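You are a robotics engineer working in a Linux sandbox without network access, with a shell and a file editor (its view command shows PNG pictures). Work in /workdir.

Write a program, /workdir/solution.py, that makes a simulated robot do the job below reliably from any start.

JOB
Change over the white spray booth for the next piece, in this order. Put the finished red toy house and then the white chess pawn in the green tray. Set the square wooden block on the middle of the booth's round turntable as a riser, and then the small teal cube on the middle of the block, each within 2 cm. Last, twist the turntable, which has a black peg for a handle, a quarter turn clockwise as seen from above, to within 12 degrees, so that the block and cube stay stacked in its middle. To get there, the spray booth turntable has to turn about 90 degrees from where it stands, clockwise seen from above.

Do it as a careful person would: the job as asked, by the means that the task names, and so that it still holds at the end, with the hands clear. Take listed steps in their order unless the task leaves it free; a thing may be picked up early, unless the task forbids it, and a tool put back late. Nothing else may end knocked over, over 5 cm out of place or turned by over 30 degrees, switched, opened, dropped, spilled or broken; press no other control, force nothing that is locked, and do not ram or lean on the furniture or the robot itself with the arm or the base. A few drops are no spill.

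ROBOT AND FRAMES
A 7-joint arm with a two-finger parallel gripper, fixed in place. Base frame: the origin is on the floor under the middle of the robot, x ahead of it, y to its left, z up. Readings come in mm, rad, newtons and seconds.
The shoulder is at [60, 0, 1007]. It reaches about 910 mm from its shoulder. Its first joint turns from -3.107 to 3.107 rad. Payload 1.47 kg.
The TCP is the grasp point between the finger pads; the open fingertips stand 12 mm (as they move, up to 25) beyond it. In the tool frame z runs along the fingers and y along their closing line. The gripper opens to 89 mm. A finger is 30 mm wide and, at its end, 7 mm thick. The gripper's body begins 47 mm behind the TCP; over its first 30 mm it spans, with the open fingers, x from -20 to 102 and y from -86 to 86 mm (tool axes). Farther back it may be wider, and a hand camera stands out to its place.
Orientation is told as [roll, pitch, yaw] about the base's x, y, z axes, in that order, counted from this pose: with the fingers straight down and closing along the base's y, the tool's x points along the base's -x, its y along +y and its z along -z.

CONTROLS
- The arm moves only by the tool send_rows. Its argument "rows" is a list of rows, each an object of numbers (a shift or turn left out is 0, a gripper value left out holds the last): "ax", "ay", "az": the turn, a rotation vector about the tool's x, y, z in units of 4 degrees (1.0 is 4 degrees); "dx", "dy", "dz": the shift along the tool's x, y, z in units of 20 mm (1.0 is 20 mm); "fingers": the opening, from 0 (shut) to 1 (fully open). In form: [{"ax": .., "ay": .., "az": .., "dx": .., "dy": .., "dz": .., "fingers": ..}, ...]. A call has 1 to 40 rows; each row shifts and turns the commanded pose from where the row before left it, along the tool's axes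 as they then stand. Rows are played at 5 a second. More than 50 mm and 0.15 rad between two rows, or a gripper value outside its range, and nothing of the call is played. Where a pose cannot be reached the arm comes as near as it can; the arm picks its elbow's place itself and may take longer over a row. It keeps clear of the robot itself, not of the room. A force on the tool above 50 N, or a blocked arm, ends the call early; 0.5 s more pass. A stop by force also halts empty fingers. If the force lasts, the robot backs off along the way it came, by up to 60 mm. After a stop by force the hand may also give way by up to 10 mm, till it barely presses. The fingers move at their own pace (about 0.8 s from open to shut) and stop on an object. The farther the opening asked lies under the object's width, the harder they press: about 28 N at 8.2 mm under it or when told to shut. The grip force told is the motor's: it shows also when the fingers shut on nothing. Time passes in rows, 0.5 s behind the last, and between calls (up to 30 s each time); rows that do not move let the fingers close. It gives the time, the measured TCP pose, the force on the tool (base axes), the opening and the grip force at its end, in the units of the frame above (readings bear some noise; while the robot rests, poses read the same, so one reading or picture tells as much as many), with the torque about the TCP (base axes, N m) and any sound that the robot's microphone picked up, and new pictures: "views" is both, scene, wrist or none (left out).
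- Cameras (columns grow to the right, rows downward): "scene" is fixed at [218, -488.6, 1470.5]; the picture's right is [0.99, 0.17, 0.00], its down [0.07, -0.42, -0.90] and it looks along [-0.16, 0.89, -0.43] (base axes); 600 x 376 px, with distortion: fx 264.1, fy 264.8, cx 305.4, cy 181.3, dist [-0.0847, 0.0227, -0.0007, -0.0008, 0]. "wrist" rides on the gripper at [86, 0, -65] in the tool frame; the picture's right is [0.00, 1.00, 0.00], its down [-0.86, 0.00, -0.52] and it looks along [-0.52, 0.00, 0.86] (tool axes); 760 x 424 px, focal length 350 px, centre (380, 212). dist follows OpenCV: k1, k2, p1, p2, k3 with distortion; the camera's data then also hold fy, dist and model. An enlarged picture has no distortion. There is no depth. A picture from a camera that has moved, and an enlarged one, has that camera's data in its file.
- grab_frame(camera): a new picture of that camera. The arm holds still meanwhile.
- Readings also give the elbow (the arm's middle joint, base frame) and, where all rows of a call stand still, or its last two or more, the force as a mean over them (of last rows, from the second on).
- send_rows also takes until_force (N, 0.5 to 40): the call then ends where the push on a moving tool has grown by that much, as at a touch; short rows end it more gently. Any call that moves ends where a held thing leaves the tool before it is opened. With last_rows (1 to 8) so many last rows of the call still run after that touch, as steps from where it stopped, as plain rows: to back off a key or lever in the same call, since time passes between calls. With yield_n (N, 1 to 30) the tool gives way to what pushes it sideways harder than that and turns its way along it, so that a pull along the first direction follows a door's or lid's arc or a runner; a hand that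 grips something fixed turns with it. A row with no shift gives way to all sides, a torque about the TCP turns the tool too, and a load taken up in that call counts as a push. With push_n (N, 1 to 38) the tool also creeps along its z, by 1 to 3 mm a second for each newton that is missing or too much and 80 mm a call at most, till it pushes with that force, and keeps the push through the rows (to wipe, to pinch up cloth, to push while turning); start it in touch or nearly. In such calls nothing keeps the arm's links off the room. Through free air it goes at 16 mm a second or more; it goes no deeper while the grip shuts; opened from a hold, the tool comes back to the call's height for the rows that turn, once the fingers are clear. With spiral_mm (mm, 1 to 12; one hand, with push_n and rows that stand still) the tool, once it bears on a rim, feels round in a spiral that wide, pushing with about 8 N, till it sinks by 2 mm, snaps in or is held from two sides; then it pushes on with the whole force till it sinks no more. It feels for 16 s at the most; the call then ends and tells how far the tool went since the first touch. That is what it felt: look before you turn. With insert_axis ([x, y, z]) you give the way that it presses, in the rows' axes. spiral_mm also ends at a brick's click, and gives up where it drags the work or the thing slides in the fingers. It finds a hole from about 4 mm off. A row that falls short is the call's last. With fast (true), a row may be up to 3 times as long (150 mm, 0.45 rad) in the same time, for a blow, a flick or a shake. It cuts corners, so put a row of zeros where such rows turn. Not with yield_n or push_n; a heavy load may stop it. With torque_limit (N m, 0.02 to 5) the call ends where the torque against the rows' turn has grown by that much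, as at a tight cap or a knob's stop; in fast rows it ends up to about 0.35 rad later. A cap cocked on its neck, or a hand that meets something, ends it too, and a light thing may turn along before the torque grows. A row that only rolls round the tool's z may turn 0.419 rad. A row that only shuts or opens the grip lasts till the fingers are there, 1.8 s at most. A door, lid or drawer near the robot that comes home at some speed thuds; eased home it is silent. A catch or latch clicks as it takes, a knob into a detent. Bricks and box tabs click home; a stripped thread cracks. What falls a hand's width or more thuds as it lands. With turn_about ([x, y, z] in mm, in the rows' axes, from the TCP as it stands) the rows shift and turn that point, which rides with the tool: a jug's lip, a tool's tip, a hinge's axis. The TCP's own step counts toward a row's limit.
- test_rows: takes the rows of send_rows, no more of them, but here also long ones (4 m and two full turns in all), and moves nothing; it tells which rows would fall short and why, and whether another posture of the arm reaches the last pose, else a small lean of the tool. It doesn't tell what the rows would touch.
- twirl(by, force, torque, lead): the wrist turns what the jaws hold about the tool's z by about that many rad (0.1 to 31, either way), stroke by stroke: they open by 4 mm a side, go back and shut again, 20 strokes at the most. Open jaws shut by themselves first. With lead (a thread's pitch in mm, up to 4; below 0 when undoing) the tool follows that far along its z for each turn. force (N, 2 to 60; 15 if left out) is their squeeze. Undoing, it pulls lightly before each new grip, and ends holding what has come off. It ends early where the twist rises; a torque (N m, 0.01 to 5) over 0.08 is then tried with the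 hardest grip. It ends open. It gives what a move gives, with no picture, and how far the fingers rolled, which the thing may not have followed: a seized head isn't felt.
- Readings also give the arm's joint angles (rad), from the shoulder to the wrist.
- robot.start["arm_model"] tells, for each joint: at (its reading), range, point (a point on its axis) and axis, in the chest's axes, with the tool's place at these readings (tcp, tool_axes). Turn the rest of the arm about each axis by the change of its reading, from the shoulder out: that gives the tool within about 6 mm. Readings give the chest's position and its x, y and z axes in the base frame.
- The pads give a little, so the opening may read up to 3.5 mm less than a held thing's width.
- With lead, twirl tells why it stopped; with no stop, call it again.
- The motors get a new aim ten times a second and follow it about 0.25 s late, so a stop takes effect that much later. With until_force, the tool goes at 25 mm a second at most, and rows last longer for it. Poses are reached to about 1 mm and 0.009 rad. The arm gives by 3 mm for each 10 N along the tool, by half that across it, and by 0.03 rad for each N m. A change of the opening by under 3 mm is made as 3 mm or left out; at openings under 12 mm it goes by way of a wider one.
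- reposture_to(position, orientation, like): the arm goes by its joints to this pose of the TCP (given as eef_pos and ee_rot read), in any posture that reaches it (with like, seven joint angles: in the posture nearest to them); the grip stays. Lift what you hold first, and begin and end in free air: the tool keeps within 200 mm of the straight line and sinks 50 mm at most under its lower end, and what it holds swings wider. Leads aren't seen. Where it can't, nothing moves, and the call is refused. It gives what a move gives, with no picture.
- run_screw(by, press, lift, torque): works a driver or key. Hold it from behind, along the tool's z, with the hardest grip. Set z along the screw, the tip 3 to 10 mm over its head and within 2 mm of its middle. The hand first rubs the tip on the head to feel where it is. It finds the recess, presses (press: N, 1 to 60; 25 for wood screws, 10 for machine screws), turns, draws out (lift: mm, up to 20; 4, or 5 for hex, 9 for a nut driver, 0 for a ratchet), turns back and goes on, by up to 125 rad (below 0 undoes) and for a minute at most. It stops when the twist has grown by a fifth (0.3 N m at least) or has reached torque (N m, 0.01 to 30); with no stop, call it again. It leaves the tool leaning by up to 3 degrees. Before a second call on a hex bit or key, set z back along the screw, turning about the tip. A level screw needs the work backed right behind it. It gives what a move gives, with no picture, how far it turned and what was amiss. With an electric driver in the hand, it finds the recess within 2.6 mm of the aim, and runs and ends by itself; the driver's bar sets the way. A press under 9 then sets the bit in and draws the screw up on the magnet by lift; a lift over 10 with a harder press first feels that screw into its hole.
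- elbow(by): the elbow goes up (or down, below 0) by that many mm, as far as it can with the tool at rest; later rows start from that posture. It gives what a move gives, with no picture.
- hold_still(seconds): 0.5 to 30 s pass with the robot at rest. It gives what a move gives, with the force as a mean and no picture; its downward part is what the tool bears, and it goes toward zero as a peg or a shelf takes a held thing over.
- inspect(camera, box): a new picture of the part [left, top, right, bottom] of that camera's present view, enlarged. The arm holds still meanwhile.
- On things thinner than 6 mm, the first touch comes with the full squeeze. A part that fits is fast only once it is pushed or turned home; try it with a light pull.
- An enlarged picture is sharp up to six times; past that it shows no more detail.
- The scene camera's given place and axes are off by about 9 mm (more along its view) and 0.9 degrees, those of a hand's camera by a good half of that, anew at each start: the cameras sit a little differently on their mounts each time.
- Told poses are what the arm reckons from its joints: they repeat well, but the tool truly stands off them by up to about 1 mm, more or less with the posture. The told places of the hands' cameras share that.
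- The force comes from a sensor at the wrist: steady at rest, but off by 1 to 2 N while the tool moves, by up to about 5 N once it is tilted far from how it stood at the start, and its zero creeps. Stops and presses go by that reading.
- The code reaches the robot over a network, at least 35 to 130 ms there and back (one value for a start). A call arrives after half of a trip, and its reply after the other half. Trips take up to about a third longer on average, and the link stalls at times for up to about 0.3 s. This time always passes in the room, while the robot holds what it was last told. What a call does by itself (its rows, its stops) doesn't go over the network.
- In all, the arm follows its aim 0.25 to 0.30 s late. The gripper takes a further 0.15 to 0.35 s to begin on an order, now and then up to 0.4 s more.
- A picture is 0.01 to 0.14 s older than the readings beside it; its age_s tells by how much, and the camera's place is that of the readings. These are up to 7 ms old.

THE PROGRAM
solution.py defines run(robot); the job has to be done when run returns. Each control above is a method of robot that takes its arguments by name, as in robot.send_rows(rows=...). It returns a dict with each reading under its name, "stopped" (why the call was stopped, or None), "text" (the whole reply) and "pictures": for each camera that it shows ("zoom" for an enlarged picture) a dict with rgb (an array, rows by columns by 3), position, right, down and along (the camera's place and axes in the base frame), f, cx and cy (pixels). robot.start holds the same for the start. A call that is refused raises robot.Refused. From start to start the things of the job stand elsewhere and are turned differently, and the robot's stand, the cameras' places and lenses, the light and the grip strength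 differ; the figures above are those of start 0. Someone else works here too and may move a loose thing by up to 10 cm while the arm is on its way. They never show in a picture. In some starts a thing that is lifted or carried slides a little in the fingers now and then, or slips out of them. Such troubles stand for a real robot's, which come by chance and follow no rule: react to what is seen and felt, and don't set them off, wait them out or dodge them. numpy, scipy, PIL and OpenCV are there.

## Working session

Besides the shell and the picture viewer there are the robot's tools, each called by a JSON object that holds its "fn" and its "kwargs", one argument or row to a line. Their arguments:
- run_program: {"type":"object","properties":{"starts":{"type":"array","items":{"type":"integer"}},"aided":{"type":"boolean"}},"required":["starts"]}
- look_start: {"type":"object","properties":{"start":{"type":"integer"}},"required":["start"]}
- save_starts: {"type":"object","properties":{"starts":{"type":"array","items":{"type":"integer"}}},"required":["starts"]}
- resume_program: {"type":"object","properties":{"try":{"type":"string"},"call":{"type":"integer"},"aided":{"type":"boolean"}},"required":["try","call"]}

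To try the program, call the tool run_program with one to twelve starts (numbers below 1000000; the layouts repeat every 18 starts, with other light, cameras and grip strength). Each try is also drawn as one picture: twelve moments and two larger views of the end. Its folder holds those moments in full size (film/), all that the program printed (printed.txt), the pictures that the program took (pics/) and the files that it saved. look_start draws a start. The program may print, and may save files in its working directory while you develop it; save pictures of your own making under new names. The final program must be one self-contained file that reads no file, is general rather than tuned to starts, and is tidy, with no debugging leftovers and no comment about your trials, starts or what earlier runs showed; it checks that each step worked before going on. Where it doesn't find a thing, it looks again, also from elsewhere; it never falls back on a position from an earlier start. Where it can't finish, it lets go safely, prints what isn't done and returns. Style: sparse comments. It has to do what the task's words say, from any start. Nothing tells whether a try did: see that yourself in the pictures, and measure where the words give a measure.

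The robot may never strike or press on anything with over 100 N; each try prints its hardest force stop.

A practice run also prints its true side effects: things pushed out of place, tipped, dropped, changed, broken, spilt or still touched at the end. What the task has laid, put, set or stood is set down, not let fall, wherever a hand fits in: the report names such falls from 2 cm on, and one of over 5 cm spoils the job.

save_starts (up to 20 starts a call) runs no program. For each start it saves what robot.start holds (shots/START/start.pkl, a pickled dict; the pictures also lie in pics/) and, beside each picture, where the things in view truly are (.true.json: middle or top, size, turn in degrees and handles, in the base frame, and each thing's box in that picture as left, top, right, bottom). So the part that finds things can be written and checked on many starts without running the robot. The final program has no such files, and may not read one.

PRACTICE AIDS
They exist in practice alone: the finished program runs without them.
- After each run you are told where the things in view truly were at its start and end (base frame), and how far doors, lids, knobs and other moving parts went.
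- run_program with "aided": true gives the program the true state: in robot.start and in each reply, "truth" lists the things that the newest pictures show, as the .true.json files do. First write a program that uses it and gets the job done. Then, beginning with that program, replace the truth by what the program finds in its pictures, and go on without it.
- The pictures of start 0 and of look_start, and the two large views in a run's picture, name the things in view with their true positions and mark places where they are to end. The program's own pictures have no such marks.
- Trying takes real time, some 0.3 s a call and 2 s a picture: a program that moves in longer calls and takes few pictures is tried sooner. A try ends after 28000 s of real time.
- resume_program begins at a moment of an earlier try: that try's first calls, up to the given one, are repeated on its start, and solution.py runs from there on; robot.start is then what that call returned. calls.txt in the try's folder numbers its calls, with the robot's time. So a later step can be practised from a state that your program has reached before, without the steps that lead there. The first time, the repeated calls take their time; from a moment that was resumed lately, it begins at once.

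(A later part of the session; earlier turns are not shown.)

```bash
cd /workdir && ls && wc -l src/*.py && cat src/d_plan.py
```

```text
__pycache__
a.png
b.png
dev.py
ed.py
ev.pkl
ev.py
ex1.py
ex2.py
fake.py
jumps.py
kin.py
m_scene0.png
m_scene1.png
m_scene2.png
m_wrist0.png
m_wrist1.png
m_wrist2.png
mk.sh
pics
routes.pkl
runs
sh.py
shots
solution.py
src
src_v1
start0
t1.py
t10.py
t11.py
t12.py
t13.py
t14.py
t15.py
t16.py
t2.py
t3.py
t4.py
t5.py
t6.py
t7.py
t8.py
t9.py
tab.py
z_dev.py
   82 src/a_geom.py
  176 src/b_view.py
  221 src/c_match.py
  178 src/d_plan.py
  255 src/e_planner.py
  486 src/f_job.py
 1398 total


# ---------------------------------------------------------------- planning
# A pose is (x, y, z, heading, tilt) of the TCP. Bodies are balls: (x, y, z, radius, least gap,
# wanted gap). Obstacles are upright boxes: (x, y, yaw, half x, half y, rounding, bottom, top).

STAND_MAST = (-120, 170, 0, 30, 30, 30, 0, 1700)


class ArmModel:
    NO_SWIVEL = (1, 1, 0, 1, 1, 1, 1)

    def __init__(self, start):
        model = start["arm_model"]
        chest, origin = np.array(start["chest axes"]), np.array(start["chest position"])
        self.at, self.range = np.array(model["at"]), np.array(model["range"])
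        self.points = np.array(model["point"]) @ chest + origin
        self.axes = unit(np.array(model["axis"]) @ chest)
        self.tcp = np.array(model["tcp"]) @ chest + origin
        self.tool = (np.array(model["tool_axes"]) @ chest).T
        self.cross = np.cross(np.eye(3), self.axes[:, None])
        self.shoulder = self.points[1]

    def forward(self, q):
        """TCP, tool axes, and each joint's point and axis, for many postures at once."""
        turn, shift = np.broadcast_to(np.eye(3), (len(q), 3, 3)), np.zeros((len(q), 3))
        points, axes = [], []
        for k, angle in enumerate((q - self.at).T[..., None, None]):
            points.append(turn @ self.points[k] + shift)
            axes.append(turn @ self.axes[k])
            cross = self.cross[k]
            turn = turn @ (np.eye(3) + np.sin(angle) * cross + (1 - np.cos(angle)) * (cross @ cross))
            shift = points[-1] - turn @ self.points[k]
        return turn @ self.tcp + shift, turn @ self.tool, np.stack(points, 1), np.stack(axes, 1)

    def track(self, q, poses, steps, free=1.0):
        """Postures near q that reach the poses, and what is left of the error in mm."""
        wanted = tool_axes(poses[:, 3], poses[:, 4])
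        for k in range(steps + 1):
            tcp, tool, points, axes = self.forward(q)
            error = np.hstack([poses[:, :3] - tcp, 150 * np.cross(tool, wanted, axis=1).sum(2)])
            if k == steps:
                return q, np.linalg.norm(error, axis=1)
            slopes = np.concatenate([np.cross(axes, tcp[:, None] - points), 300 * axes], 2)
            slopes = slopes * np.reshape(free, (-1, 1))
            system = slopes.transpose(0, 2, 1) @ slopes + 200 * np.eye(6)
            step = (slopes @ np.linalg.solve(system, error[..., None]))[..., 0]
            q = q + step * 0.5 / np.maximum(np.abs(step).max(1, keepdims=True), 0.5)

    def radial(self, points):
        return np.arctan2(points[..., 1] - self.shoulder[1], points[..., 0] - self.shoulder[0])

    def solve(self, poses):
        """Postures with the elbow on top."""
        q = np.tile([0, -0.2, 0, 2.1, 0, 1.2, 0], (len(poses), 1))
        q[:, 0] = self.radial(poses)
        q[:, 5] -= poses[:, 4]
        q[:, 6] = q[:, 0] - poses[:, 3]
        return self.track(q, poses, 14, self.NO_SWIVEL)

    def slack(self, q, error):
        """1 where the joints have room to move, below 0 at a limit or with the arm stretched."""
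        room = np.minimum(q - self.range[:, 0], self.range[:, 1] - q).min(1)
        return np.minimum.reduce([(room - 0.05) / 0.2, (q[:, 3] - 0.6) / 0.4, (4 - error) / 2])

    def balls(self, q):
        _, tool, points, axes = self.forward(q)
        elbow, wrist, forearm = points[:, 3], points[:, 5], axes[:, 4]
        corner = wrist - tool[..., 2] * 3 + np.cross(axes[:, 5], tool[..., 2]) * -76
        flange = corner + tool[..., 2] * 70
        balls = [(corner, 53), (flange, 44), ((corner + wrist) / 2, 50), ((flange + wrist) / 2, 48),
                 *[(elbow - aside * axes[:, 3], 66) for aside in (0, 45, 90)]]
        # The forearm bends aside to hold the wrist from one end of its axis.
        for back, aside, radius in ((0, -22, 48), (0, 25, 48), (0, 66, 50), (55, 66, 48), (70, 10, 50),
                                    (110, 58, 48), (160, 28, 52), (215, 0, 50), (270, 0, 52), (330, 0, 60)):
            balls.append((wrist - back * forearm - aside * axes[:, 5], radius))
        return np.stack([np.c_[p, np.tile([r, 10, 45], (len(q), 1))] for p, r in balls], 1)


def hand_balls(opening):
    tip, half = fingertip(opening), opening / 2
    body = [(0, 0, -140, 46), (-36, 0, -74, 25), (-36, 0, -98, 25), (90, 0, -70, 28), (60, 0, -95, 18)]
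    fingers = []
    for side in (-1, 1):
        body += [(0, side * 28, -70, 29), (0, side * 22, -105, 36),
                 (0, side * (half + 14), tip - 48, 15), (0, side * (half * 0.6 + 46), -62, 15)]
        fingers += [(x, side * (half + 3.5), tip - back, 4) for x in (-12, -4, 4, 12) for back in (3, 10)]
        fingers += [(x, side * (half + 5), tip - back, 6.5) for x in (-10, 0, 10) for back in (20, 32)]
    return (np.c_[body, np.tile([2, 16], (len(body), 1))],
            np.c_[fingers, np.tile([0, 10], (len(fingers), 1))])


def thing_balls(thing):
    radius = 5.0
    x, y = thing.rest.size[:2] / 2 - radius + 1
    if thing.rest.period:
        ring = [p for p in cuboid(np.linspace(-x, x, 4), np.linspace(-y, y, 4), [radius])
                if abs(p[0]) > x - 1 or abs(p[1]) > y - 1]
    else:
        ring = lathe((x, radius), sides=8)
    return np.c_[ring @ spin(thing.yaw).T + thing.position, np.tile([radius, 0, 14], (len(ring), 1))]


def thing_boxes(thing):
    (x, y, z), (a, b) = thing.position, thing.rest.size[:2] / 2
    if thing.kind is not TRAY:
        return [(x, y, thing.yaw, a, b, 0 if thing.rest.period else a, z, thing.top())]
    walls = [((s * (a - 3), 0), (3, b)) for s in (-1, 1)] + [((0, s * (b - 3)), (a, 3)) for s in (-1, 1)]
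    return [(*(spin(thing.yaw)[:2, :2] @ at + [x, y]), thing.yaw, *half, 0, z, thing.top())
            for at, half in walls]


def furniture_boxes(booth, doubt):
    """Floors and walls; the side walls are thickened by the doubt in the booth's place."""
    def box(us, vs, zs):
        middle = booth.base(np.mean(us), np.mean(vs), 0)
        return (*middle[:2], booth.angle, np.ptp(us) / 2, np.ptp(vs) / 2, 0, *zs)

    deep, tall = (BOOTH_U, 400), (BENCH_Z, 1370)
    floors = [box((BENCH_U - 5, 400), (-2000, 2000), (0, BENCH_Z)),
              box(deep, (-BOOTH_V, BOOTH_V), (BENCH_Z, BOOTH_Z))]
    side = np.array([BOOTH_V - 14 - doubt, BOOTH_V + 2 + doubt])
    walls = [box(deep, side, tall), box(deep, -side, tall),
             box((BACK_U, 400), (-BOOTH_V, BOOTH_V), tall),
             box((BOOTH_U - 12, 400), (-side[1], side[1]), (HEADER_Z, 1370)),
             box((BOOTH_U - 35, BOOTH_U), (-240 - doubt, -200 + doubt), (1305, 1355)),
             # The bench right of the booth is taken up by the sprayer and the press.
             box((BOOTH_U - 40, 400), (-1200, 4 - BOOTH_V + doubt), (BENCH_Z, 1120))]
    return floors, walls


def ease(balls, boxes):
    """Per leading index: 1 with all wanted gaps kept, 0 at a least gap, below 0 when too close."""
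    balls = balls.astype(np.float32)
    x, y, z, radius, least, wanted = np.moveaxis(balls, -1, 0)
    nearest = np.full(x.shape, np.inf, np.float32)
    for bx, by, yaw, a, b, rounding, low, high in np.array(boxes, np.float32):
        dx, dy, c, s = x - bx, y - by, np.cos(yaw), np.sin(yaw)
        du, dv = np.abs(c * dx + s * dy) - (a - rounding), np.abs(c * dy - s * dx) - (b - rounding)
        flat = (np.hypot(np.maximum(du, 0), np.maximum(dv, 0))
                + np.minimum(np.maximum(du, dv), 0) - rounding)
        dz = np.maximum(low - z, z - high)
        gap = np.hypot(np.maximum(flat, 0), np.maximum(dz, 0)) + np.minimum(np.maximum(flat, dz), 0)
        nearest = np.minimum(nearest, gap)
    return np.minimum(((nearest - radius - least) / (wanted - least)).min(-1), 1)


def frames(poses):
    return poses[:, :3], tool_axes(poses[:, 3], poses[:, 4])


def carried(balls, places, axes):
    """Balls given in the tool frame, at each of the tool's places."""
    out = np.tile(balls, (len(places), 1, 1))
    out[..., :3] = balls[:, :3] @ axes.transpose(0, 2, 1) + places[:, None]
    return out


def penalty(easiness):
    return (1 - np.minimum(easiness, 1)) ** 2 + 20 * np.maximum(-easiness, 0) + 5 * (easiness < 0)


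def span(a, b):
    """Length of a move, with turns counted as the hand's rim sweeps them."""
    return np.linalg.norm((b - a) * [1, 1, 1, 220, 220], axis=-1)


def raised(poses, height):
    return poses + np.multiply.outer(height, [0, 0, 1, 0, 0])


def grip_pose(point, floor, width, heading, tilt):
    """The pose that takes a point between the pads with the fingertips clear of the floor."""
    axes, tip = tool_axes(heading, tilt), fingertip(width)
    height = max(point[2] + (tip - 11) * np.cos(tilt),
                 floor + 3.5 + tip * np.cos(tilt) + 15 * np.sin(tilt))
    behind = np.r_[axes[:2, 2], 0] * (tip - 11)
    return np.r_[(point - behind)[:2], height, heading, tilt]
```

```bash
cd /workdir && cat src/e_planner.py
```

```text
def turned(poses, centre, angle):
    """Poses turned about an upright axis."""
    out = np.array(poses, float)
    out[..., :3] = (out[..., :3] - centre) @ spin(angle).T + centre
    out[..., 3] += angle
    return out


def between(corners, step):
    """Poses along a chain of straight moves, at most a step apart, without the first."""
    return np.vstack([np.linspace(a, b, int(span(a, b) // step) + 2)[1:]
                      for a, b in zip(corners, corners[1:])])


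def disc(centre, radius):
    grid = np.mgrid[-radius:radius + 1:2, -radius:radius + 1:2].reshape(2, -1).T
    return grid[np.hypot(*grid.T) <= radius] + centre[:2]


class Scene:
    """Where the booth and the things were last seen."""

    def __init__(self, booth):
        self.booth, self.doubt, self.things = booth, 90.0, {}

    def centre(self):
        return self.booth.base(0, 0, TABLE_Z)

    def boxes(self, without=()):
        return [box for kind, thing in self.things.items() if kind not in without
                for box in thing_boxes(thing)]

    def support(self, kind, spots):
        """The height at which a thing of that kind would stand at each spot, or NaN."""
        spots = np.c_[spots[:, :2], np.zeros(len(spots))]
        u, v, _ = self.booth.local(spots).T
        if kind is TABLE:
            return np.full(len(spots), TABLE_Z - TABLE.rests[0].size[2])
        if kind is PEG:
            return np.where(np.abs(np.hypot(u, v) - PEG_ORBIT) < 8, TABLE_Z, np.nan)
        z = np.where((u > BOOTH_U) & (np.abs(v) < BOOTH_V), BOOTH_Z, BENCH_Z)
        z[np.hypot(u, v) < TABLE_R] = TABLE_Z
        if kind is not TRAY:
            for under in (TRAY, BLOCK):
                thing = self.things.get(under)
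                if thing and under is not kind:
                    top = thing.position[2] + TRAY_FLOOR if under is TRAY else thing.top()
                    z[thing.covers(spots)] = top
        return np.where((u > BENCH_U - 5) & (u < BACK_U) & (v < BENCH_V), z, np.nan)


@dataclass
class Grip:
    thing: Thing
    pose: np.ndarray
    width: float
    opening: float
    cost: float = 0.0

    def in_tool(self, points):
        return (points - self.pose[:3]) @ tool_axes(*self.pose[3:])

    def load(self):
        """The gripped thing as balls in the tool frame."""
        balls = thing_balls(self.thing)
        return np.c_[self.in_tool(balls[:, :3]), balls[:, 3:]]

    def thing_at(self, pose):
        turn = pose[3] - self.pose[3]
        position = pose[:3] + spin(turn) @ (self.thing.position - self.pose[:3])
        return Thing(self.thing.kind, self.thing.rest, position, self.thing.yaw + turn)


class Planner:
    """Chooses poses and paths that keep the arm off the furniture and the things."""

    UNSAFE = 5.0

    def __init__(self, arm, scene):
        self.arm, self.scene, self.random = arm, scene, np.random.default_rng(0)
        self.shunned = []

    def nearness(self, poses, others):
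        return sum(np.exp(-(span(other, poses) / 130) ** 2) for other in others)

    def above(self, poses):
        """Hovering poses; in the booth they lean back, which keeps the wrist under the header."""
        hover = raised(poses, 62)
        hover[..., 4] += 10 * DEG * ramp(self.scene.booth.local(poses[..., :3])[..., 0], BOOTH_U, -60)
        return hover

    def hand_cost(self, tool, opening, load=None, floor=None, without=()):
        """With a floor the fingertips work just above it; without, they pass over all things."""
        floors, walls = furniture_boxes(self.scene.booth, self.scene.doubt)
        body, tips = hand_balls(opening)
        tips = tips if load is None else np.vstack([tips, load])
        boxes = floors + walls + self.scene.boxes(without)
        if floor is None:
            tips[:, 5] += 8
            near = boxes + [(0, 0, 0, 3000, 3000, 0, 0, BENCH_Z + 45)]
        else:
            near = [box for box in boxes if box[7] > floor + 1]
        return (penalty(ease(carried(body, *tool), boxes))
                + penalty(ease(carried(tips, *tool), near)))

    def arm_cost(self, q, error=0.0):
        floors, walls = furniture_boxes(self.scene.booth, self.scene.doubt)
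        # Through its straight position the wrist may flip over and bring the elbow down.
        wrist_bend = (q[:, 5] + 0.15) / 0.65
        return (penalty(self.arm.slack(q, error)) + penalty(wrist_bend)
                + 1.5 * penalty(ease(self.arm.balls(q), floors + walls + [STAND_MAST])))

    def tracked_cost(self, q, stages):
        """The arm's cost at each stage, as it would follow the stages from the postures q."""
        postures, errors = [], []
        for stage in stages:
            q, error = self.arm.track(q, stage, 2)
            postures.append(q)
            errors.append(error)
        return self.arm_cost(np.vstack(postures), np.hstack(errors)).reshape(stages.shape[:2])

    def landing_cost(self, poses, opening, load, floor, without):
        """The cost of coming straight down onto each pose."""
        hand = [self.hand_cost(frames(raised(poses, height)), opening, load, floor, without)
                for height in (0, 25)]
        hover = self.above(poses)
        hand.append(self.hand_cost(frames(hover), opening, load, None, without))
        cost = np.max(hand, 0)
        hopeful = np.argsort(cost)[:400]
        arm = np.full(len(poses), 2 * self.UNSAFE)
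        stages = np.linspace(hover[hopeful], poses[hopeful], 3)
        arm[hopeful] = self.tracked_cost(self.arm.solve(stages[0])[0], stages).max(0)
        return (cost + arm + 0.08 * (poses[:, 3] - self.arm.radial(poses)) ** 2
                + self.nearness(hover, self.shunned))

    def grips(self, thing, tight=False):
        """The safe ways to take a thing, best first; tight ones also reach over a low step."""
        radial, floor, grips = self.arm.radial(thing.position), thing.position[2] + 6 * tight, []
        for (axis, width, point, cost), spare in itertools.product(
                thing.rest.grips, (14, 8) if tight else (26, 14)):
            turns = np.arange(0, 360, 15) if thing.rest.period == 0 else np.array([-90, 90])
            headings = radial + wrap(thing.yaw + axis + turns * DEG - radial)
            options = cuboid(headings, np.arange(10, 61, 5) * DEG, (0, -1, 1))
            point, opening = thing.position + spin(thing.yaw) @ point, min(width + spare, OPEN)
            poses = np.array([grip_pose(point + spin(heading)[:, 0] * slide * width / 5,
                                        floor, width, heading, tilt)
                              for heading, tilt, slide in options])
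            risks = self.landing_cost(poses, opening, None, floor, [thing.kind])
            costs = (risks + cost + 0.3 * np.abs(options[:, 2]) + (poses[:, 4] - 0.45) ** 2
                     + (26 - spare) / 48)
            grips += [Grip(thing, poses[k], width, opening, costs[k])
                      for k in np.flatnonzero(risks < self.UNSAFE)]
        if not grips and not tight:
            return self.grips(thing, True)
        return sorted(grips, key=lambda grip: grip.cost)

    def placing(self, grip, spots):
        """The best pose to set a gripped thing down at one of the spots (x, y, z, cost)."""
        radial, offset = self.arm.radial(spots[0]), grip.pose[:3] - grip.thing.position
        poses = np.array([[*spot[:3] + spin(heading - grip.pose[3]) @ offset, heading, grip.pose[4]]
                          for spot in spots for heading in radial + np.arange(-90, 91, 12) * DEG])
        costs = self.landing_cost(poses, grip.width + 14, grip.load(), spots[0, 2], [grip.thing.kind])
        total = (costs + np.repeat(spots[:, 3], len(poses) // len(spots))
                 + 0.04 * (poses[:, 3] - grip.pose[3]) ** 2)
        best = np.argmin(np.where(costs < self.UNSAFE, total, np.inf))
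        return (total[best], poses[best]) if costs[best] < self.UNSAFE else (np.inf, None)

    def best_grip(self, thing, spots):
        """The grip that is best both for taking a thing and for setting it down, or None."""
        tilts, best, least = set(), None, np.inf
        for grip in self.grips(thing):
            if grip.cost < least and grip.pose[4] not in tilts:
                tilts.add(grip.pose[4])
                total = grip.cost + self.placing(grip, spots)[0]
                if total < least:
                    best, least = grip, total
        return best

    def stroke(self, peg, angle):
        """The best grip on the peg for turning the turntable by that angle, or None."""
        grips = self.grips(peg)[:250]
        if not grips:
            return None
        poses = np.array([grip.pose for grip in grips])
        arc = np.array([turned(poses, self.scene.centre(), a) for a in np.linspace(0, angle, 10)])
        stages = np.concatenate([[self.above(poses)], arc, [self.above(arc[-1])]])
        costs = self.tracked_cost(self.arm.solve(stages[0])[0], stages).max(0)
        costs += np.max([self.hand_cost(frames(stage), grips[0].opening, None, TABLE_Z,
                                        [PEG, BLOCK, CUBE]) for stage in stages[2::3]], 0)
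        best = np.argmin(np.where(costs < self.UNSAFE, 2 * costs + [grip.cost for grip in grips], np.inf))
        return grips[best] if costs[best] < self.UNSAFE else None

    def viewpoints(self, point, distance, camera, here, opening, load, used):
        """Poses that show a point from about that far, best first, unlike the used ones."""
        position, axes = camera
        headings = self.arm.radial(point) + np.arange(-105, 106, 15) * DEG
        options = np.array(list(itertools.product(
            headings, np.arange(10, 61, 10) * DEG, (0.85, 1, 1.2), (-0.3, -0.1))))
        heading, tilt, reach, row = options.T
        tool = tool_axes(heading, tilt)
        rays = (tool @ unit(axes[2] + row[:, None] * axes[1])[..., None])[..., 0]
        eyes = point - rays * (reach * distance)[:, None]
        poses = np.c_[eyes - tool @ position, heading, tilt]
        sight = np.linspace(point, eyes, 8, axis=1)[:, 2:]
        sight = np.dstack([sight, np.broadcast_to([0, 0, 60], sight.shape)])
        costs = self.hand_cost(frames(poses), opening, load) + self.arm_cost(*self.arm.solve(poses))
        total = (2 * costs + penalty(ease(sight, furniture_boxes(self.scene.booth, 0)[1]))
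                 + 2 * (np.arccos(-rays[:, 2]) - 0.4) ** 2 + 3 * (reach - 1) ** 2
                 + 0.1 * (heading - self.arm.radial(poses)) ** 2 + span(here, poses) / 1000)
        if load is not None:
            total += 3 * (row > -0.2) + self.carrying_cost(poses)
        total += 2 * self.nearness(poses, used + self.shunned)
        return [poses[k] for k in np.argsort(total)[:3] if costs[k] < self.UNSAFE]

    def carrying_cost(self, poses):
        """Things are carried low and well in from the edge of the bench."""
        u, _, z = np.moveaxis(self.scene.booth.local(poses[..., :3]), -1, 0)
        return (z - BENCH_Z) / 200 + 3 * (np.maximum(BENCH_U + 200 - u, 0) / 200) ** 2

    def path_costs(self, stations, steps, opening, load):
        """Risks at each step, and the whole cost, of chains of even moves of the joints."""
        q = np.concatenate([stations[:1]] + [np.linspace(a, b, steps + 1)[1:]
                                             for a, b in zip(stations, stations[1:])])
        tool = self.arm.forward(np.vstack(q))[:2]
        risks = self.arm_cost(np.vstack(q)) + self.hand_cost(tool, opening, load)
        risks, places = risks.reshape(q.shape[:2]), tool[0].reshape(*q.shape[:2], 3)
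        total = (risks[1:].max(0) + 2 * risks.mean(0)
                 + np.linalg.norm(np.diff(places, axis=0), axis=2).sum(0) / 600
                 + np.linalg.norm(np.diff(stations, axis=0), axis=2).sum(0) / 5)
        return risks, total if load is None else total + self.carrying_cost(places).mean(0)

    def route(self, here, joints, goal, opening, load, breadth):
        """Postures that lead safely to the goal, directly or by two stations, or None."""
        mean = np.linspace(here, goal, 4)
        even = np.linspace(joints, self.arm.solve(goal[None])[0][0], 4)
        steps = int(np.clip(span(here, goal) / 70 + 2, 3, 12))
        risks = self.path_costs(even[:, None], steps, opening, load)[0][:, 0]
        allowed = max(self.UNSAFE, risks[0] + 0.5)
        if breadth == 1 and (load is None or span(here, goal) < 150):
            if risks.max() < min(allowed, max(risks[0], risks[-1]) + 0.1):
                return even[3:]
        best, spread = mean[1:3], np.tile([30, 30, 30, 0.2, 0.15], (2, 1)) * breadth
        mean, stations = best, np.repeat(even[:, None], 70, 1)
        for _ in range(3 + breadth):
            poses = mean[:, None] + spread[:, None] * self.random.standard_normal((2, 70, 5))
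            poses[:, 0], poses[:, 1] = best, mean
            stations[1:3] = self.arm.track(np.repeat(even[1:3], 70, 0), np.vstack(poses), 6,
                                           self.arm.NO_SWIVEL)[0].reshape(2, 70, 7)
            risks, total = self.path_costs(stations, steps, opening, load)
            order = np.argsort(total)
            best, elite = poses[:, order[0]], poses[:, order[:10]]
            mean, spread = elite.mean(1), 0.7 * elite.std(1) + 0.25 * spread
        return stations[1:, order[0]] if risks[:, order[0]].max() < allowed else None
```

```bash
cd /workdir && cat src/f_job.py
```

```text
# ---------------------------------------------------------------- acting

class Setback(Exception):
    """A step did not work this time; the job looks again and has another go."""


class Blocked(Setback):
    pass


class Hand:
    """The robot's calls, and what they last told. Moves return False if they fell short."""

    def __init__(self, robot):
        self.robot, self.arm, self.grip = robot, ArmModel(robot.start), None
        self.note(robot.start)
        picture = robot.start["pictures"]["wrist"]
        self.camera = ((picture["position"] - self.position) @ self.axes,
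                       np.array([picture[key] for key in ("right", "down", "along")]) @ self.axes)

    def note(self, reply):
        self.position, self.joints = np.array(reply["eef_pos"]), np.array(reply["joint angles"])
        self.axes = Rotation.from_euler("xyz", reply["ee_rot"]).as_matrix() @ FINGERS_DOWN
        self.width, self.stopped = reply["gripper_width"], reply.get("stopped")
        about = self.arm.radial(self.position) - self.joints[4] - self.joints[6]
        heading = about + wrap(bearing(self.axes[:, 1]) + np.pi / 2 - about)
        self.pose = np.r_[self.position, heading, np.arctan2(self.axes[2, 0], -self.axes[2, 2])]
        return not self.stopped and not self.dropped()

    def dropped(self):
        return self.grip is not None and self.width < 0.3 * self.grip.width

    def load(self):
        return self.grip.load() if self.grip else None

    def parts(self):
        return [part @ self.axes.T + self.position
                for part in finger_parts(self.width) + knuckle_parts(self.width)]

    def send(self, places, axes, **limits):
        rows = []
        for start, end, old, new in zip([self.position, *places], places, [self.axes, *axes], axes):
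            shift = (end - start) @ old / 20
            turn = Rotation.from_matrix(old.T @ new).as_rotvec() / (4 * DEG)
            rows.append(dict(zip(("dx", "dy", "dz", "ax", "ay", "az"), map(float, [*shift, *turn]))))
        return all(self.note(self.robot.send_rows(rows=rows[first:first + 40], **limits))
                   for first in range(0, len(rows), 40))

    def follow(self, corners, step, **limits):
        """Moves the tool through the poses in straight lines."""
        return self.send(*frames(between(np.vstack([self.pose, corners]), step)), **limits)

    def hop(self, posture):
        """Moves the joints evenly to a posture, which leaves the elbow no choice."""
        (place,), (axes,) = self.arm.forward(posture[None])[:2]
        orientation = Rotation.from_matrix(axes @ FINGERS_DOWN).as_euler("xyz")
        try:
            return self.note(self.robot.reposture_to(
                position=place.tolist(), orientation=orientation.tolist(), like=posture.tolist()))
        except self.robot.Refused:
            self.stopped = None
            return False

    def carry(self, posture):
        """Takes the way of a hop, but slowly, setting the elbow right as it drifts."""
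        count = int(np.abs(posture - self.joints).max() / 0.45) + 1
        for station in np.linspace(self.joints, posture, count + 1)[1:]:
            (place,), (axes,) = self.arm.forward(station[None])[:2]
            turn = Rotation.from_matrix(self.axes.T @ axes).magnitude()
            rows = int(max(np.linalg.norm(place - self.position) / 18, turn / 0.08)) + 1
            way = self.arm.forward(np.linspace(self.joints, station, rows + 1)[1:])
            if not self.send(*way[:2]):
                return False
            if np.abs(station - self.joints).max() > 0.15 and not self.hop(station):
                return False
        return True

    def fingers(self, opening):
        if abs(opening - self.width) > 3:
            self.note(self.robot.send_rows(rows=[{"fingers": min(opening / OPEN, 1.0)}]))

    def picture(self):
        self.note(self.robot.hold_still(seconds=0.5))
        return self.robot.grab_frame(camera="wrist")["pictures"]["wrist"]


class Job:
    STEPS = {HOUSE: "put the house in the tray", PAWN: "put the pawn in the tray",
             BLOCK: "set the block on the turntable", CUBE: "set the cube on the block",
             PEG: "turn the turntable"}
    BASES = {HOUSE: TRAY, PAWN: TRAY, BLOCK: TABLE, CUBE: BLOCK, PEG: TABLE}
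    # Places (u, v) from which, taken together, the whole work area is seen.
    STATIONS = ((0, 0), (-230, 170), (-150, 390), (-230, -170), (-230, 0), (60, 150), (60, -150),
                (-230, -350), (-10, 400))

    def __init__(self, robot):
        self.hand = Hand(robot)
        self.scene = self.planner = self.goal_angle = None
        self.tolerance, self.giving_up = 12.0, False
        self.camera_shifts, self.centres = [], []
        self.lost = {TABLE, PEG, TRAY, BLOCK, CUBE, HOUSE, PAWN}
        self.seen = set()      # in the last picture
        self.checked = set()   # seen since the hand last touched anything
        self.tumbled = set()   # may lie on a side
        self.fallen = set()    # dropped and not set down since

    # Moving

    def go(self, goal):
        hand = self.hand
        for breadth in (1, 2, 3):
            route = self.planner.route(hand.pose, hand.joints, goal, hand.width, hand.load(), breadth)
            if route is None:
                continue
            for posture in route:
                before = hand.joints
                if not (hand.carry(posture) if hand.grip else hand.hop(posture)):
                    break
            else:
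                return
            self.check_hold()
            if hand.stopped:
                hand.hop(before)
                self.check_hold()
                break
        self.planner.shunned.append(goal)
        raise Blocked("the way was not free")

    def rise(self):
        hover = self.planner.above(self.hand.pose)
        self.hand.follow([hover], 10)
        self.check_hold(hover)

    def check_hold(self, hover=None):
        hand = self.hand
        if not hand.dropped():
            return
        thing, hand.grip = hand.grip.thing_at(hand.pose), None
        height = self.scene.support(thing.kind, thing.position[None])[0]
        thing.position[2] = np.nan_to_num(height, nan=BENCH_Z)
        self.scene.things[thing.kind] = thing
        for state in (self.lost, self.tumbled, self.fallen):
            state.add(thing.kind)
        self.checked.clear()
        if hover is not None:
            hand.follow([hover], 10)
        hand.fingers(OPEN)
        raise Setback(f"the {thing.kind.name} slipped out")

    # Looking

    def view(self, picture):
        hand, shifts = self.hand, self.camera_shifts
        if not hand.grip and len(shifts) < 4:
            shift, confidence = camera_shift(View(picture), hand.position, hand.axes, hand.width)
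            if confidence > 0.78:
                shifts.append(shift)
        view = View(picture, hand.axes @ np.median(shifts or [np.zeros(3)], 0))
        view.hide(hand.parts(), 6 if shifts else 25)
        if hand.grip:
            view.hide([hand.grip.in_tool(part) @ hand.axes.T + hand.position
                       for part in hand.grip.thing.parts()], 18)
        return view

    def match(self, view, kind, centre, radius, least):
        """The best match near a place, of those that are good enough and well in view."""
        rests = kind.rests if kind in self.tumbled else kind.rests[:1]
        found = search(view, kind, rests, self.scene.support, disc(centre, radius))
        least, in_view = (0.7 * least, 0.6) if kind in (TRAY, TABLE) else (least, 0.85)
        return next((thing for thing in found if thing.score > least and thing.share > in_view), None)

    def sight(self, view, kind, least):
        """A thing as this picture shows it, or None: where it was, or else where it has gone."""
        old = self.scene.things.get(kind)
        if kind in self.lost:
            return self.match(view, kind, self.scene.centre(), 620, least)
        if old is None:
            return None
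        same = refine(view, old, (10, 6, 4, 2, 2))
        if same.score < 0.75 or kind in self.tumbled:
            better = self.match(view, kind, old.position, 130, least)
            if better and better.score > same.score - 0.02:
                return better
        if same.score < 0.5:
            return None
        return same if same.share > (0.55 if kind is TRAY else 0.85) else old

    def observe(self, least=0.7):
        """Takes a picture and brings the scene up to date with it."""
        picture, scene = self.hand.picture(), self.scene
        self.check_hold()
        view, self.seen = self.view(picture), set()
        if len(self.centres) < 3 and not self.hand.grip:
            table = self.match(view, TABLE, scene.centre(), 10 + 2 * scene.doubt, least)
            if table:
                self.centres.append(table.position)
                table.position = np.mean(self.centres, 0)
                scene.booth, scene.doubt = Booth(*table.position[:2], scene.booth.angle), 0.0
                scene.things[TABLE] = table
                self.lost.discard(TABLE)
        for kind in () if TABLE in self.lost else (PEG, TRAY, BLOCK, CUBE, HOUSE, PAWN):
            thing = self.sight(view, kind, least)
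            if thing:
                scene.things[kind] = thing
                self.seen.add(kind)
        self.lost -= self.seen
        self.checked |= self.seen
        return view

    def look_at(self, point, distance, used, least):
        hand = self.hand
        for pose in self.planner.viewpoints(point, distance, hand.camera, hand.pose, hand.width,
                                            hand.load(), used):
            used.append(pose)
            with suppress(Blocked):
                self.go(pose)
                return self.observe(least)
        return None

    def find(self, kind):
        """Looks where the thing was, then from other sides, then everywhere, until it is seen."""
        self.seen.discard(kind)
        old, used = self.scene.things[kind].middle(), []
        stations = sorted((self.scene.booth.base(u, v, BENCH_Z + 20) for u, v in self.STATIONS),
                          key=lambda point: np.linalg.norm(point - old))
        looks = [(old, 230), (old, 300)] + [(point, 300) for point in stations]
        for count, (least, (point, distance)) in enumerate(itertools.product((0.7, 0.58), looks)):
            self.look_at(point, distance, used, least)
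            if kind in self.seen:
                return self.scene.things[kind]
            self.tumbled.add(kind)
            if count:
                self.lost.add(kind)
        raise Failed(f"the {kind.name} was not found")

    def first_views(self):
        """The first pictures: the hand turns on the spot until they show the booth."""
        hand = self.hand
        views = [self.view(hand.robot.start["pictures"]["wrist"])]
        way = np.sign(hand.arm.radial(hand.pose) - hand.pose[3])
        while find_booth(views) is None:
            if len(views) > 5 or not hand.follow([hand.pose + [0, 0, 0, way * 40 * DEG, 0]], 25):
                raise Failed("the booth was not found")
            views.append(self.view(hand.picture()))
        return views

    def survey(self):
        views, used = self.first_views(), []
        booth = find_booth(views)
        self.scene = scene = Scene(booth)
        self.planner = Planner(self.hand.arm, scene)
        for least, (u, v) in itertools.product((0.7, 0.58), self.STATIONS):
            view = self.look_at(scene.booth.base(u, v, BENCH_Z + 20), 310, used, least)
            views += [view] if view else []
            booth = find_booth(views) or booth
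            known = booth if TABLE in self.lost else scene.booth
            scene.booth = Booth(known.x, known.y, booth.angle)
            if not self.lost:
                self.find(PEG)
                self.goal_angle = self.peg_angle() - np.pi / 2
                return
        raise Failed("not found: " + ", ".join(sorted(kind.name for kind in self.lost)))

    # Judging

    def peg_angle(self):
        return bearing(self.scene.things[PEG].position - self.scene.centre())

    def stands_on(self, kind, base):
        things = self.scene.things
        if kind not in things or base not in things:
            return False
        position, under = things[kind].position, things[base]
        if base is TRAY:
            return under.covers(position, 8) and position[2] < BENCH_Z + 15
        return under.covers(position) and abs(position[2] - under.top()) < 5

    def done(self, kind):
        base = self.BASES[kind]
        if self.goal_angle is None or {kind, base} & self.lost or kind in self.fallen:
            return False
        if kind is PEG:
            return abs(wrap(self.peg_angle() - self.goal_angle)) < 5 * DEG
        if base is TRAY or not self.stands_on(kind, base):
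            return self.stands_on(kind, base)
        thing = self.scene.things[kind]
        miss = np.linalg.norm((thing.position - self.scene.things[base].position)[:2])
        return thing.rest is kind.rests[0] and miss < self.tolerance

    def undone(self):
        return [kind for kind in self.STEPS if not self.done(kind)]

    def destination(self, kind):
        """What a thing is to be set on now, and the spots (x, y, z, cost) for it."""
        booth, base = self.scene.booth, self.BASES[kind]
        if self.giving_up or kind is not self.undone()[0]:
            spots = booth.base(*cuboid((-225, -195), np.arange(-160, 170, 40), [BENCH_Z]).T)
            return None, np.c_[spots, np.linalg.norm(spots - self.hand.position, axis=1) / 300]
        under = self.scene.things[base]
        if base is not TRAY:
            return base, np.r_[under.position[:2], under.top(), 0][None]
        x, y, _ = grid = cuboid(np.arange(-60, 61, 20), (-22, 0, 22), [TRAY_FLOOR]).T
        spots = grid.T @ spin(under.yaw).T + under.position
        u, v, _ = booth.local(spots).T
        overhang = ramp(np.maximum(BENCH_U - u, v - BENCH_V), -50, -10)
        return base, np.c_[spots, 3 * overhang + ((np.abs(x) - 35) / 80) ** 2 + (y / 60) ** 2]

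    # Handling

    def moved_since(self, before):
        return max(np.linalg.norm(self.scene.things[kind].position - thing.position)
                   for kind, thing in before.items())

    def aim(self, kind, choose):
        """Hovers over a thing, and returns the grip for it as a last picture shows it."""
        things = self.scene.things
        for _ in range(4):
            grip, before = choose(things[kind]), dict(things)
            if grip is None:
                self.fallen.discard(kind)
                self.find(kind)
                raise Setback(f"no room to take the {kind.name}")
            self.go(self.planner.above(grip.pose))
            self.observe()
            if kind not in self.seen:
                self.find(kind)
                continue
            thing, old = things[kind], grip.thing
            turn = wrap(thing.yaw - old.yaw, thing.rest.period) if thing.rest.period else 0
            if thing.rest is kind.rests[0]:
                turn = wrap(turn, np.pi)
            if self.moved_since(before) < 9 and abs(turn) < 10 * DEG and thing.rest is old.rest:
                grip.thing, grip.pose = thing, turned(grip.pose, old.position, turn)
                grip.pose[:3] += thing.position - old.position
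                return grip
        raise Setback(f"the {kind.name} was not seen well")

    def take(self, kind, choose):
        """Goes down on a thing and shuts the fingers on it."""
        hand, grip = self.hand, self.aim(kind, choose)
        hand.fingers(grip.opening)
        self.checked.clear()
        if hand.follow([raised(grip.pose, 45), grip.pose], 5, until_force=7):
            hand.fingers(0)
            leeway = 14 if kind in self.tumbled else 6
            if hand.width > 10 and abs(hand.width - grip.width) < leeway:
                grip.width = hand.width
                return grip
            hand.fingers(grip.opening)
        else:
            self.planner.shunned.append(self.planner.above(grip.pose))
        self.withdraw()
        self.find(kind)
        raise Setback(f"the {kind.name} was missed")

    def withdraw(self):
        self.rise()
        if not self.hand.stopped:
            self.hand.fingers(OPEN)
        self.observe()

    def pick(self, kind):
        planner, spots = self.planner, self.destination(kind)[1]
        self.hand.grip = self.take(kind, lambda thing: planner.best_grip(thing, spots))
        del self.scene.things[kind]
        self.rise()

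    def set_down(self, pose):
        """From above the pose, lowers the held thing until it touches, and lets go."""
        hand, hover = self.hand, self.hand.pose
        self.checked.clear()
        if hand.follow([raised(pose, 16)], 4, until_force=5):
            hand.follow([raised(pose, -14)], 1.2, until_force=4)
        self.check_hold(hover)
        if not hand.stopped or hand.position[2] > pose[2] + 22:
            self.planner.shunned.append(hover)
            hand.follow([hover], 10)
            self.check_hold(hover)
            return False
        grip, hand.grip = hand.grip, None
        self.scene.things[grip.thing.kind] = grip.thing_at(pose)
        self.fallen.discard(grip.thing.kind)
        hand.fingers(grip.width + 14)
        self.withdraw()
        return True

    def place(self):
        """Carries the held thing to its place, sets it down and sees where it stands."""
        grip = self.hand.grip
        kind, before = grip.thing.kind, dict(self.scene.things)
        base, spots = self.destination(kind)
        pose = self.planner.placing(grip, spots)[1]
        if pose is not None:
            self.go(self.planner.above(pose))
            self.observe()
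            if base in (TRAY, BLOCK) and base not in self.seen:
                self.find(base)
                self.go(self.planner.above(pose))
            if self.moved_since(before) > 10:
                raise Setback("things have moved")
            if self.set_down(pose):
                if kind not in self.seen:
                    self.find(kind)
                return
        if base in (TRAY, BLOCK):
            self.find(base)
        raise Setback(f"no place to set the {kind.name} down")

    def next_stroke(self):
        """A long turn is made in two strokes, for the wrist's sake."""
        angle = wrap(self.goal_angle - self.peg_angle())
        return angle if abs(angle) < 60 * DEG else angle / 2

    def turn_table(self):
        hand = self.hand
        grip = self.take(PEG, lambda peg: self.planner.stroke(peg, self.next_stroke()))
        angle, peg, start = self.next_stroke(), grip.thing.position, hand.pose
        centre = peg - PEG_ORBIT * unit(peg - self.scene.centre())
        angles = np.linspace(0, angle, int(abs(angle) / (2.5 * DEG)) + 2)[1:]
        hand.follow([turned(start, centre, a) for a in angles], 20)
        angle = wrap(hand.pose[3] - start[3])
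        for thing in self.scene.things.values():
            if thing.position[2] > TABLE_Z - 1:
                thing.position = spin(angle) @ (thing.position - centre) + centre
                thing.yaw += angle
        # From here on only a real fault is worth taking the stack apart again.
        self.tolerance = 17.0
        hand.fingers(grip.opening)
        self.withdraw()
        if PEG not in self.seen:
            self.find(PEG)

    def advance(self):
        """Does the next thing that is due; True once all is seen to be done."""
        undone = self.undone()
        doubtful = [kind for kind in (PEG, BLOCK, CUBE, TRAY, HOUSE, PAWN)
                    if kind in self.lost or not (undone or kind in self.checked)]
        if doubtful:
            self.find(doubtful[0])
        elif self.hand.grip:
            self.place()
        elif not undone:
            return True
        elif undone[0] is PEG:
            self.turn_table()
        elif undone[0] is BLOCK and self.stands_on(CUBE, BLOCK):
            self.pick(CUBE)
        else:
            self.pick(undone[0])
        return False

    def work(self):
        self.survey()
        reason = "the things did not stay in place"
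        for _ in range(45):
            try:
                if self.advance():
                    return
            except Setback as setback:
                reason = str(setback)
        raise Failed(reason)

    def let_go(self):
        """Sets a held thing down on the bench, or failing that straight below the hand."""
        hand, self.giving_up = self.hand, True
        for attempt in range(3):
            with suppress(Setback, Failed, hand.robot.Refused):
                if hand.grip and attempt < 2:
                    self.place()
                elif hand.grip:
                    thing = hand.grip.thing_at(hand.pose)
                    drop = self.scene.support(thing.kind, thing.position[None])[0] - thing.position[2]
                    if np.isfinite(drop):
                        self.set_down(raised(hand.pose, drop))


def run(robot):
    job = Job(robot)
    try:
        job.work()
    except (Failed, robot.Refused) as failure:
        job.let_go()
        print(f"Stopped: {failure}.")
        print("Not done: " + "; ".join(Job.STEPS[kind] for kind in job.undone()) + ".")
```

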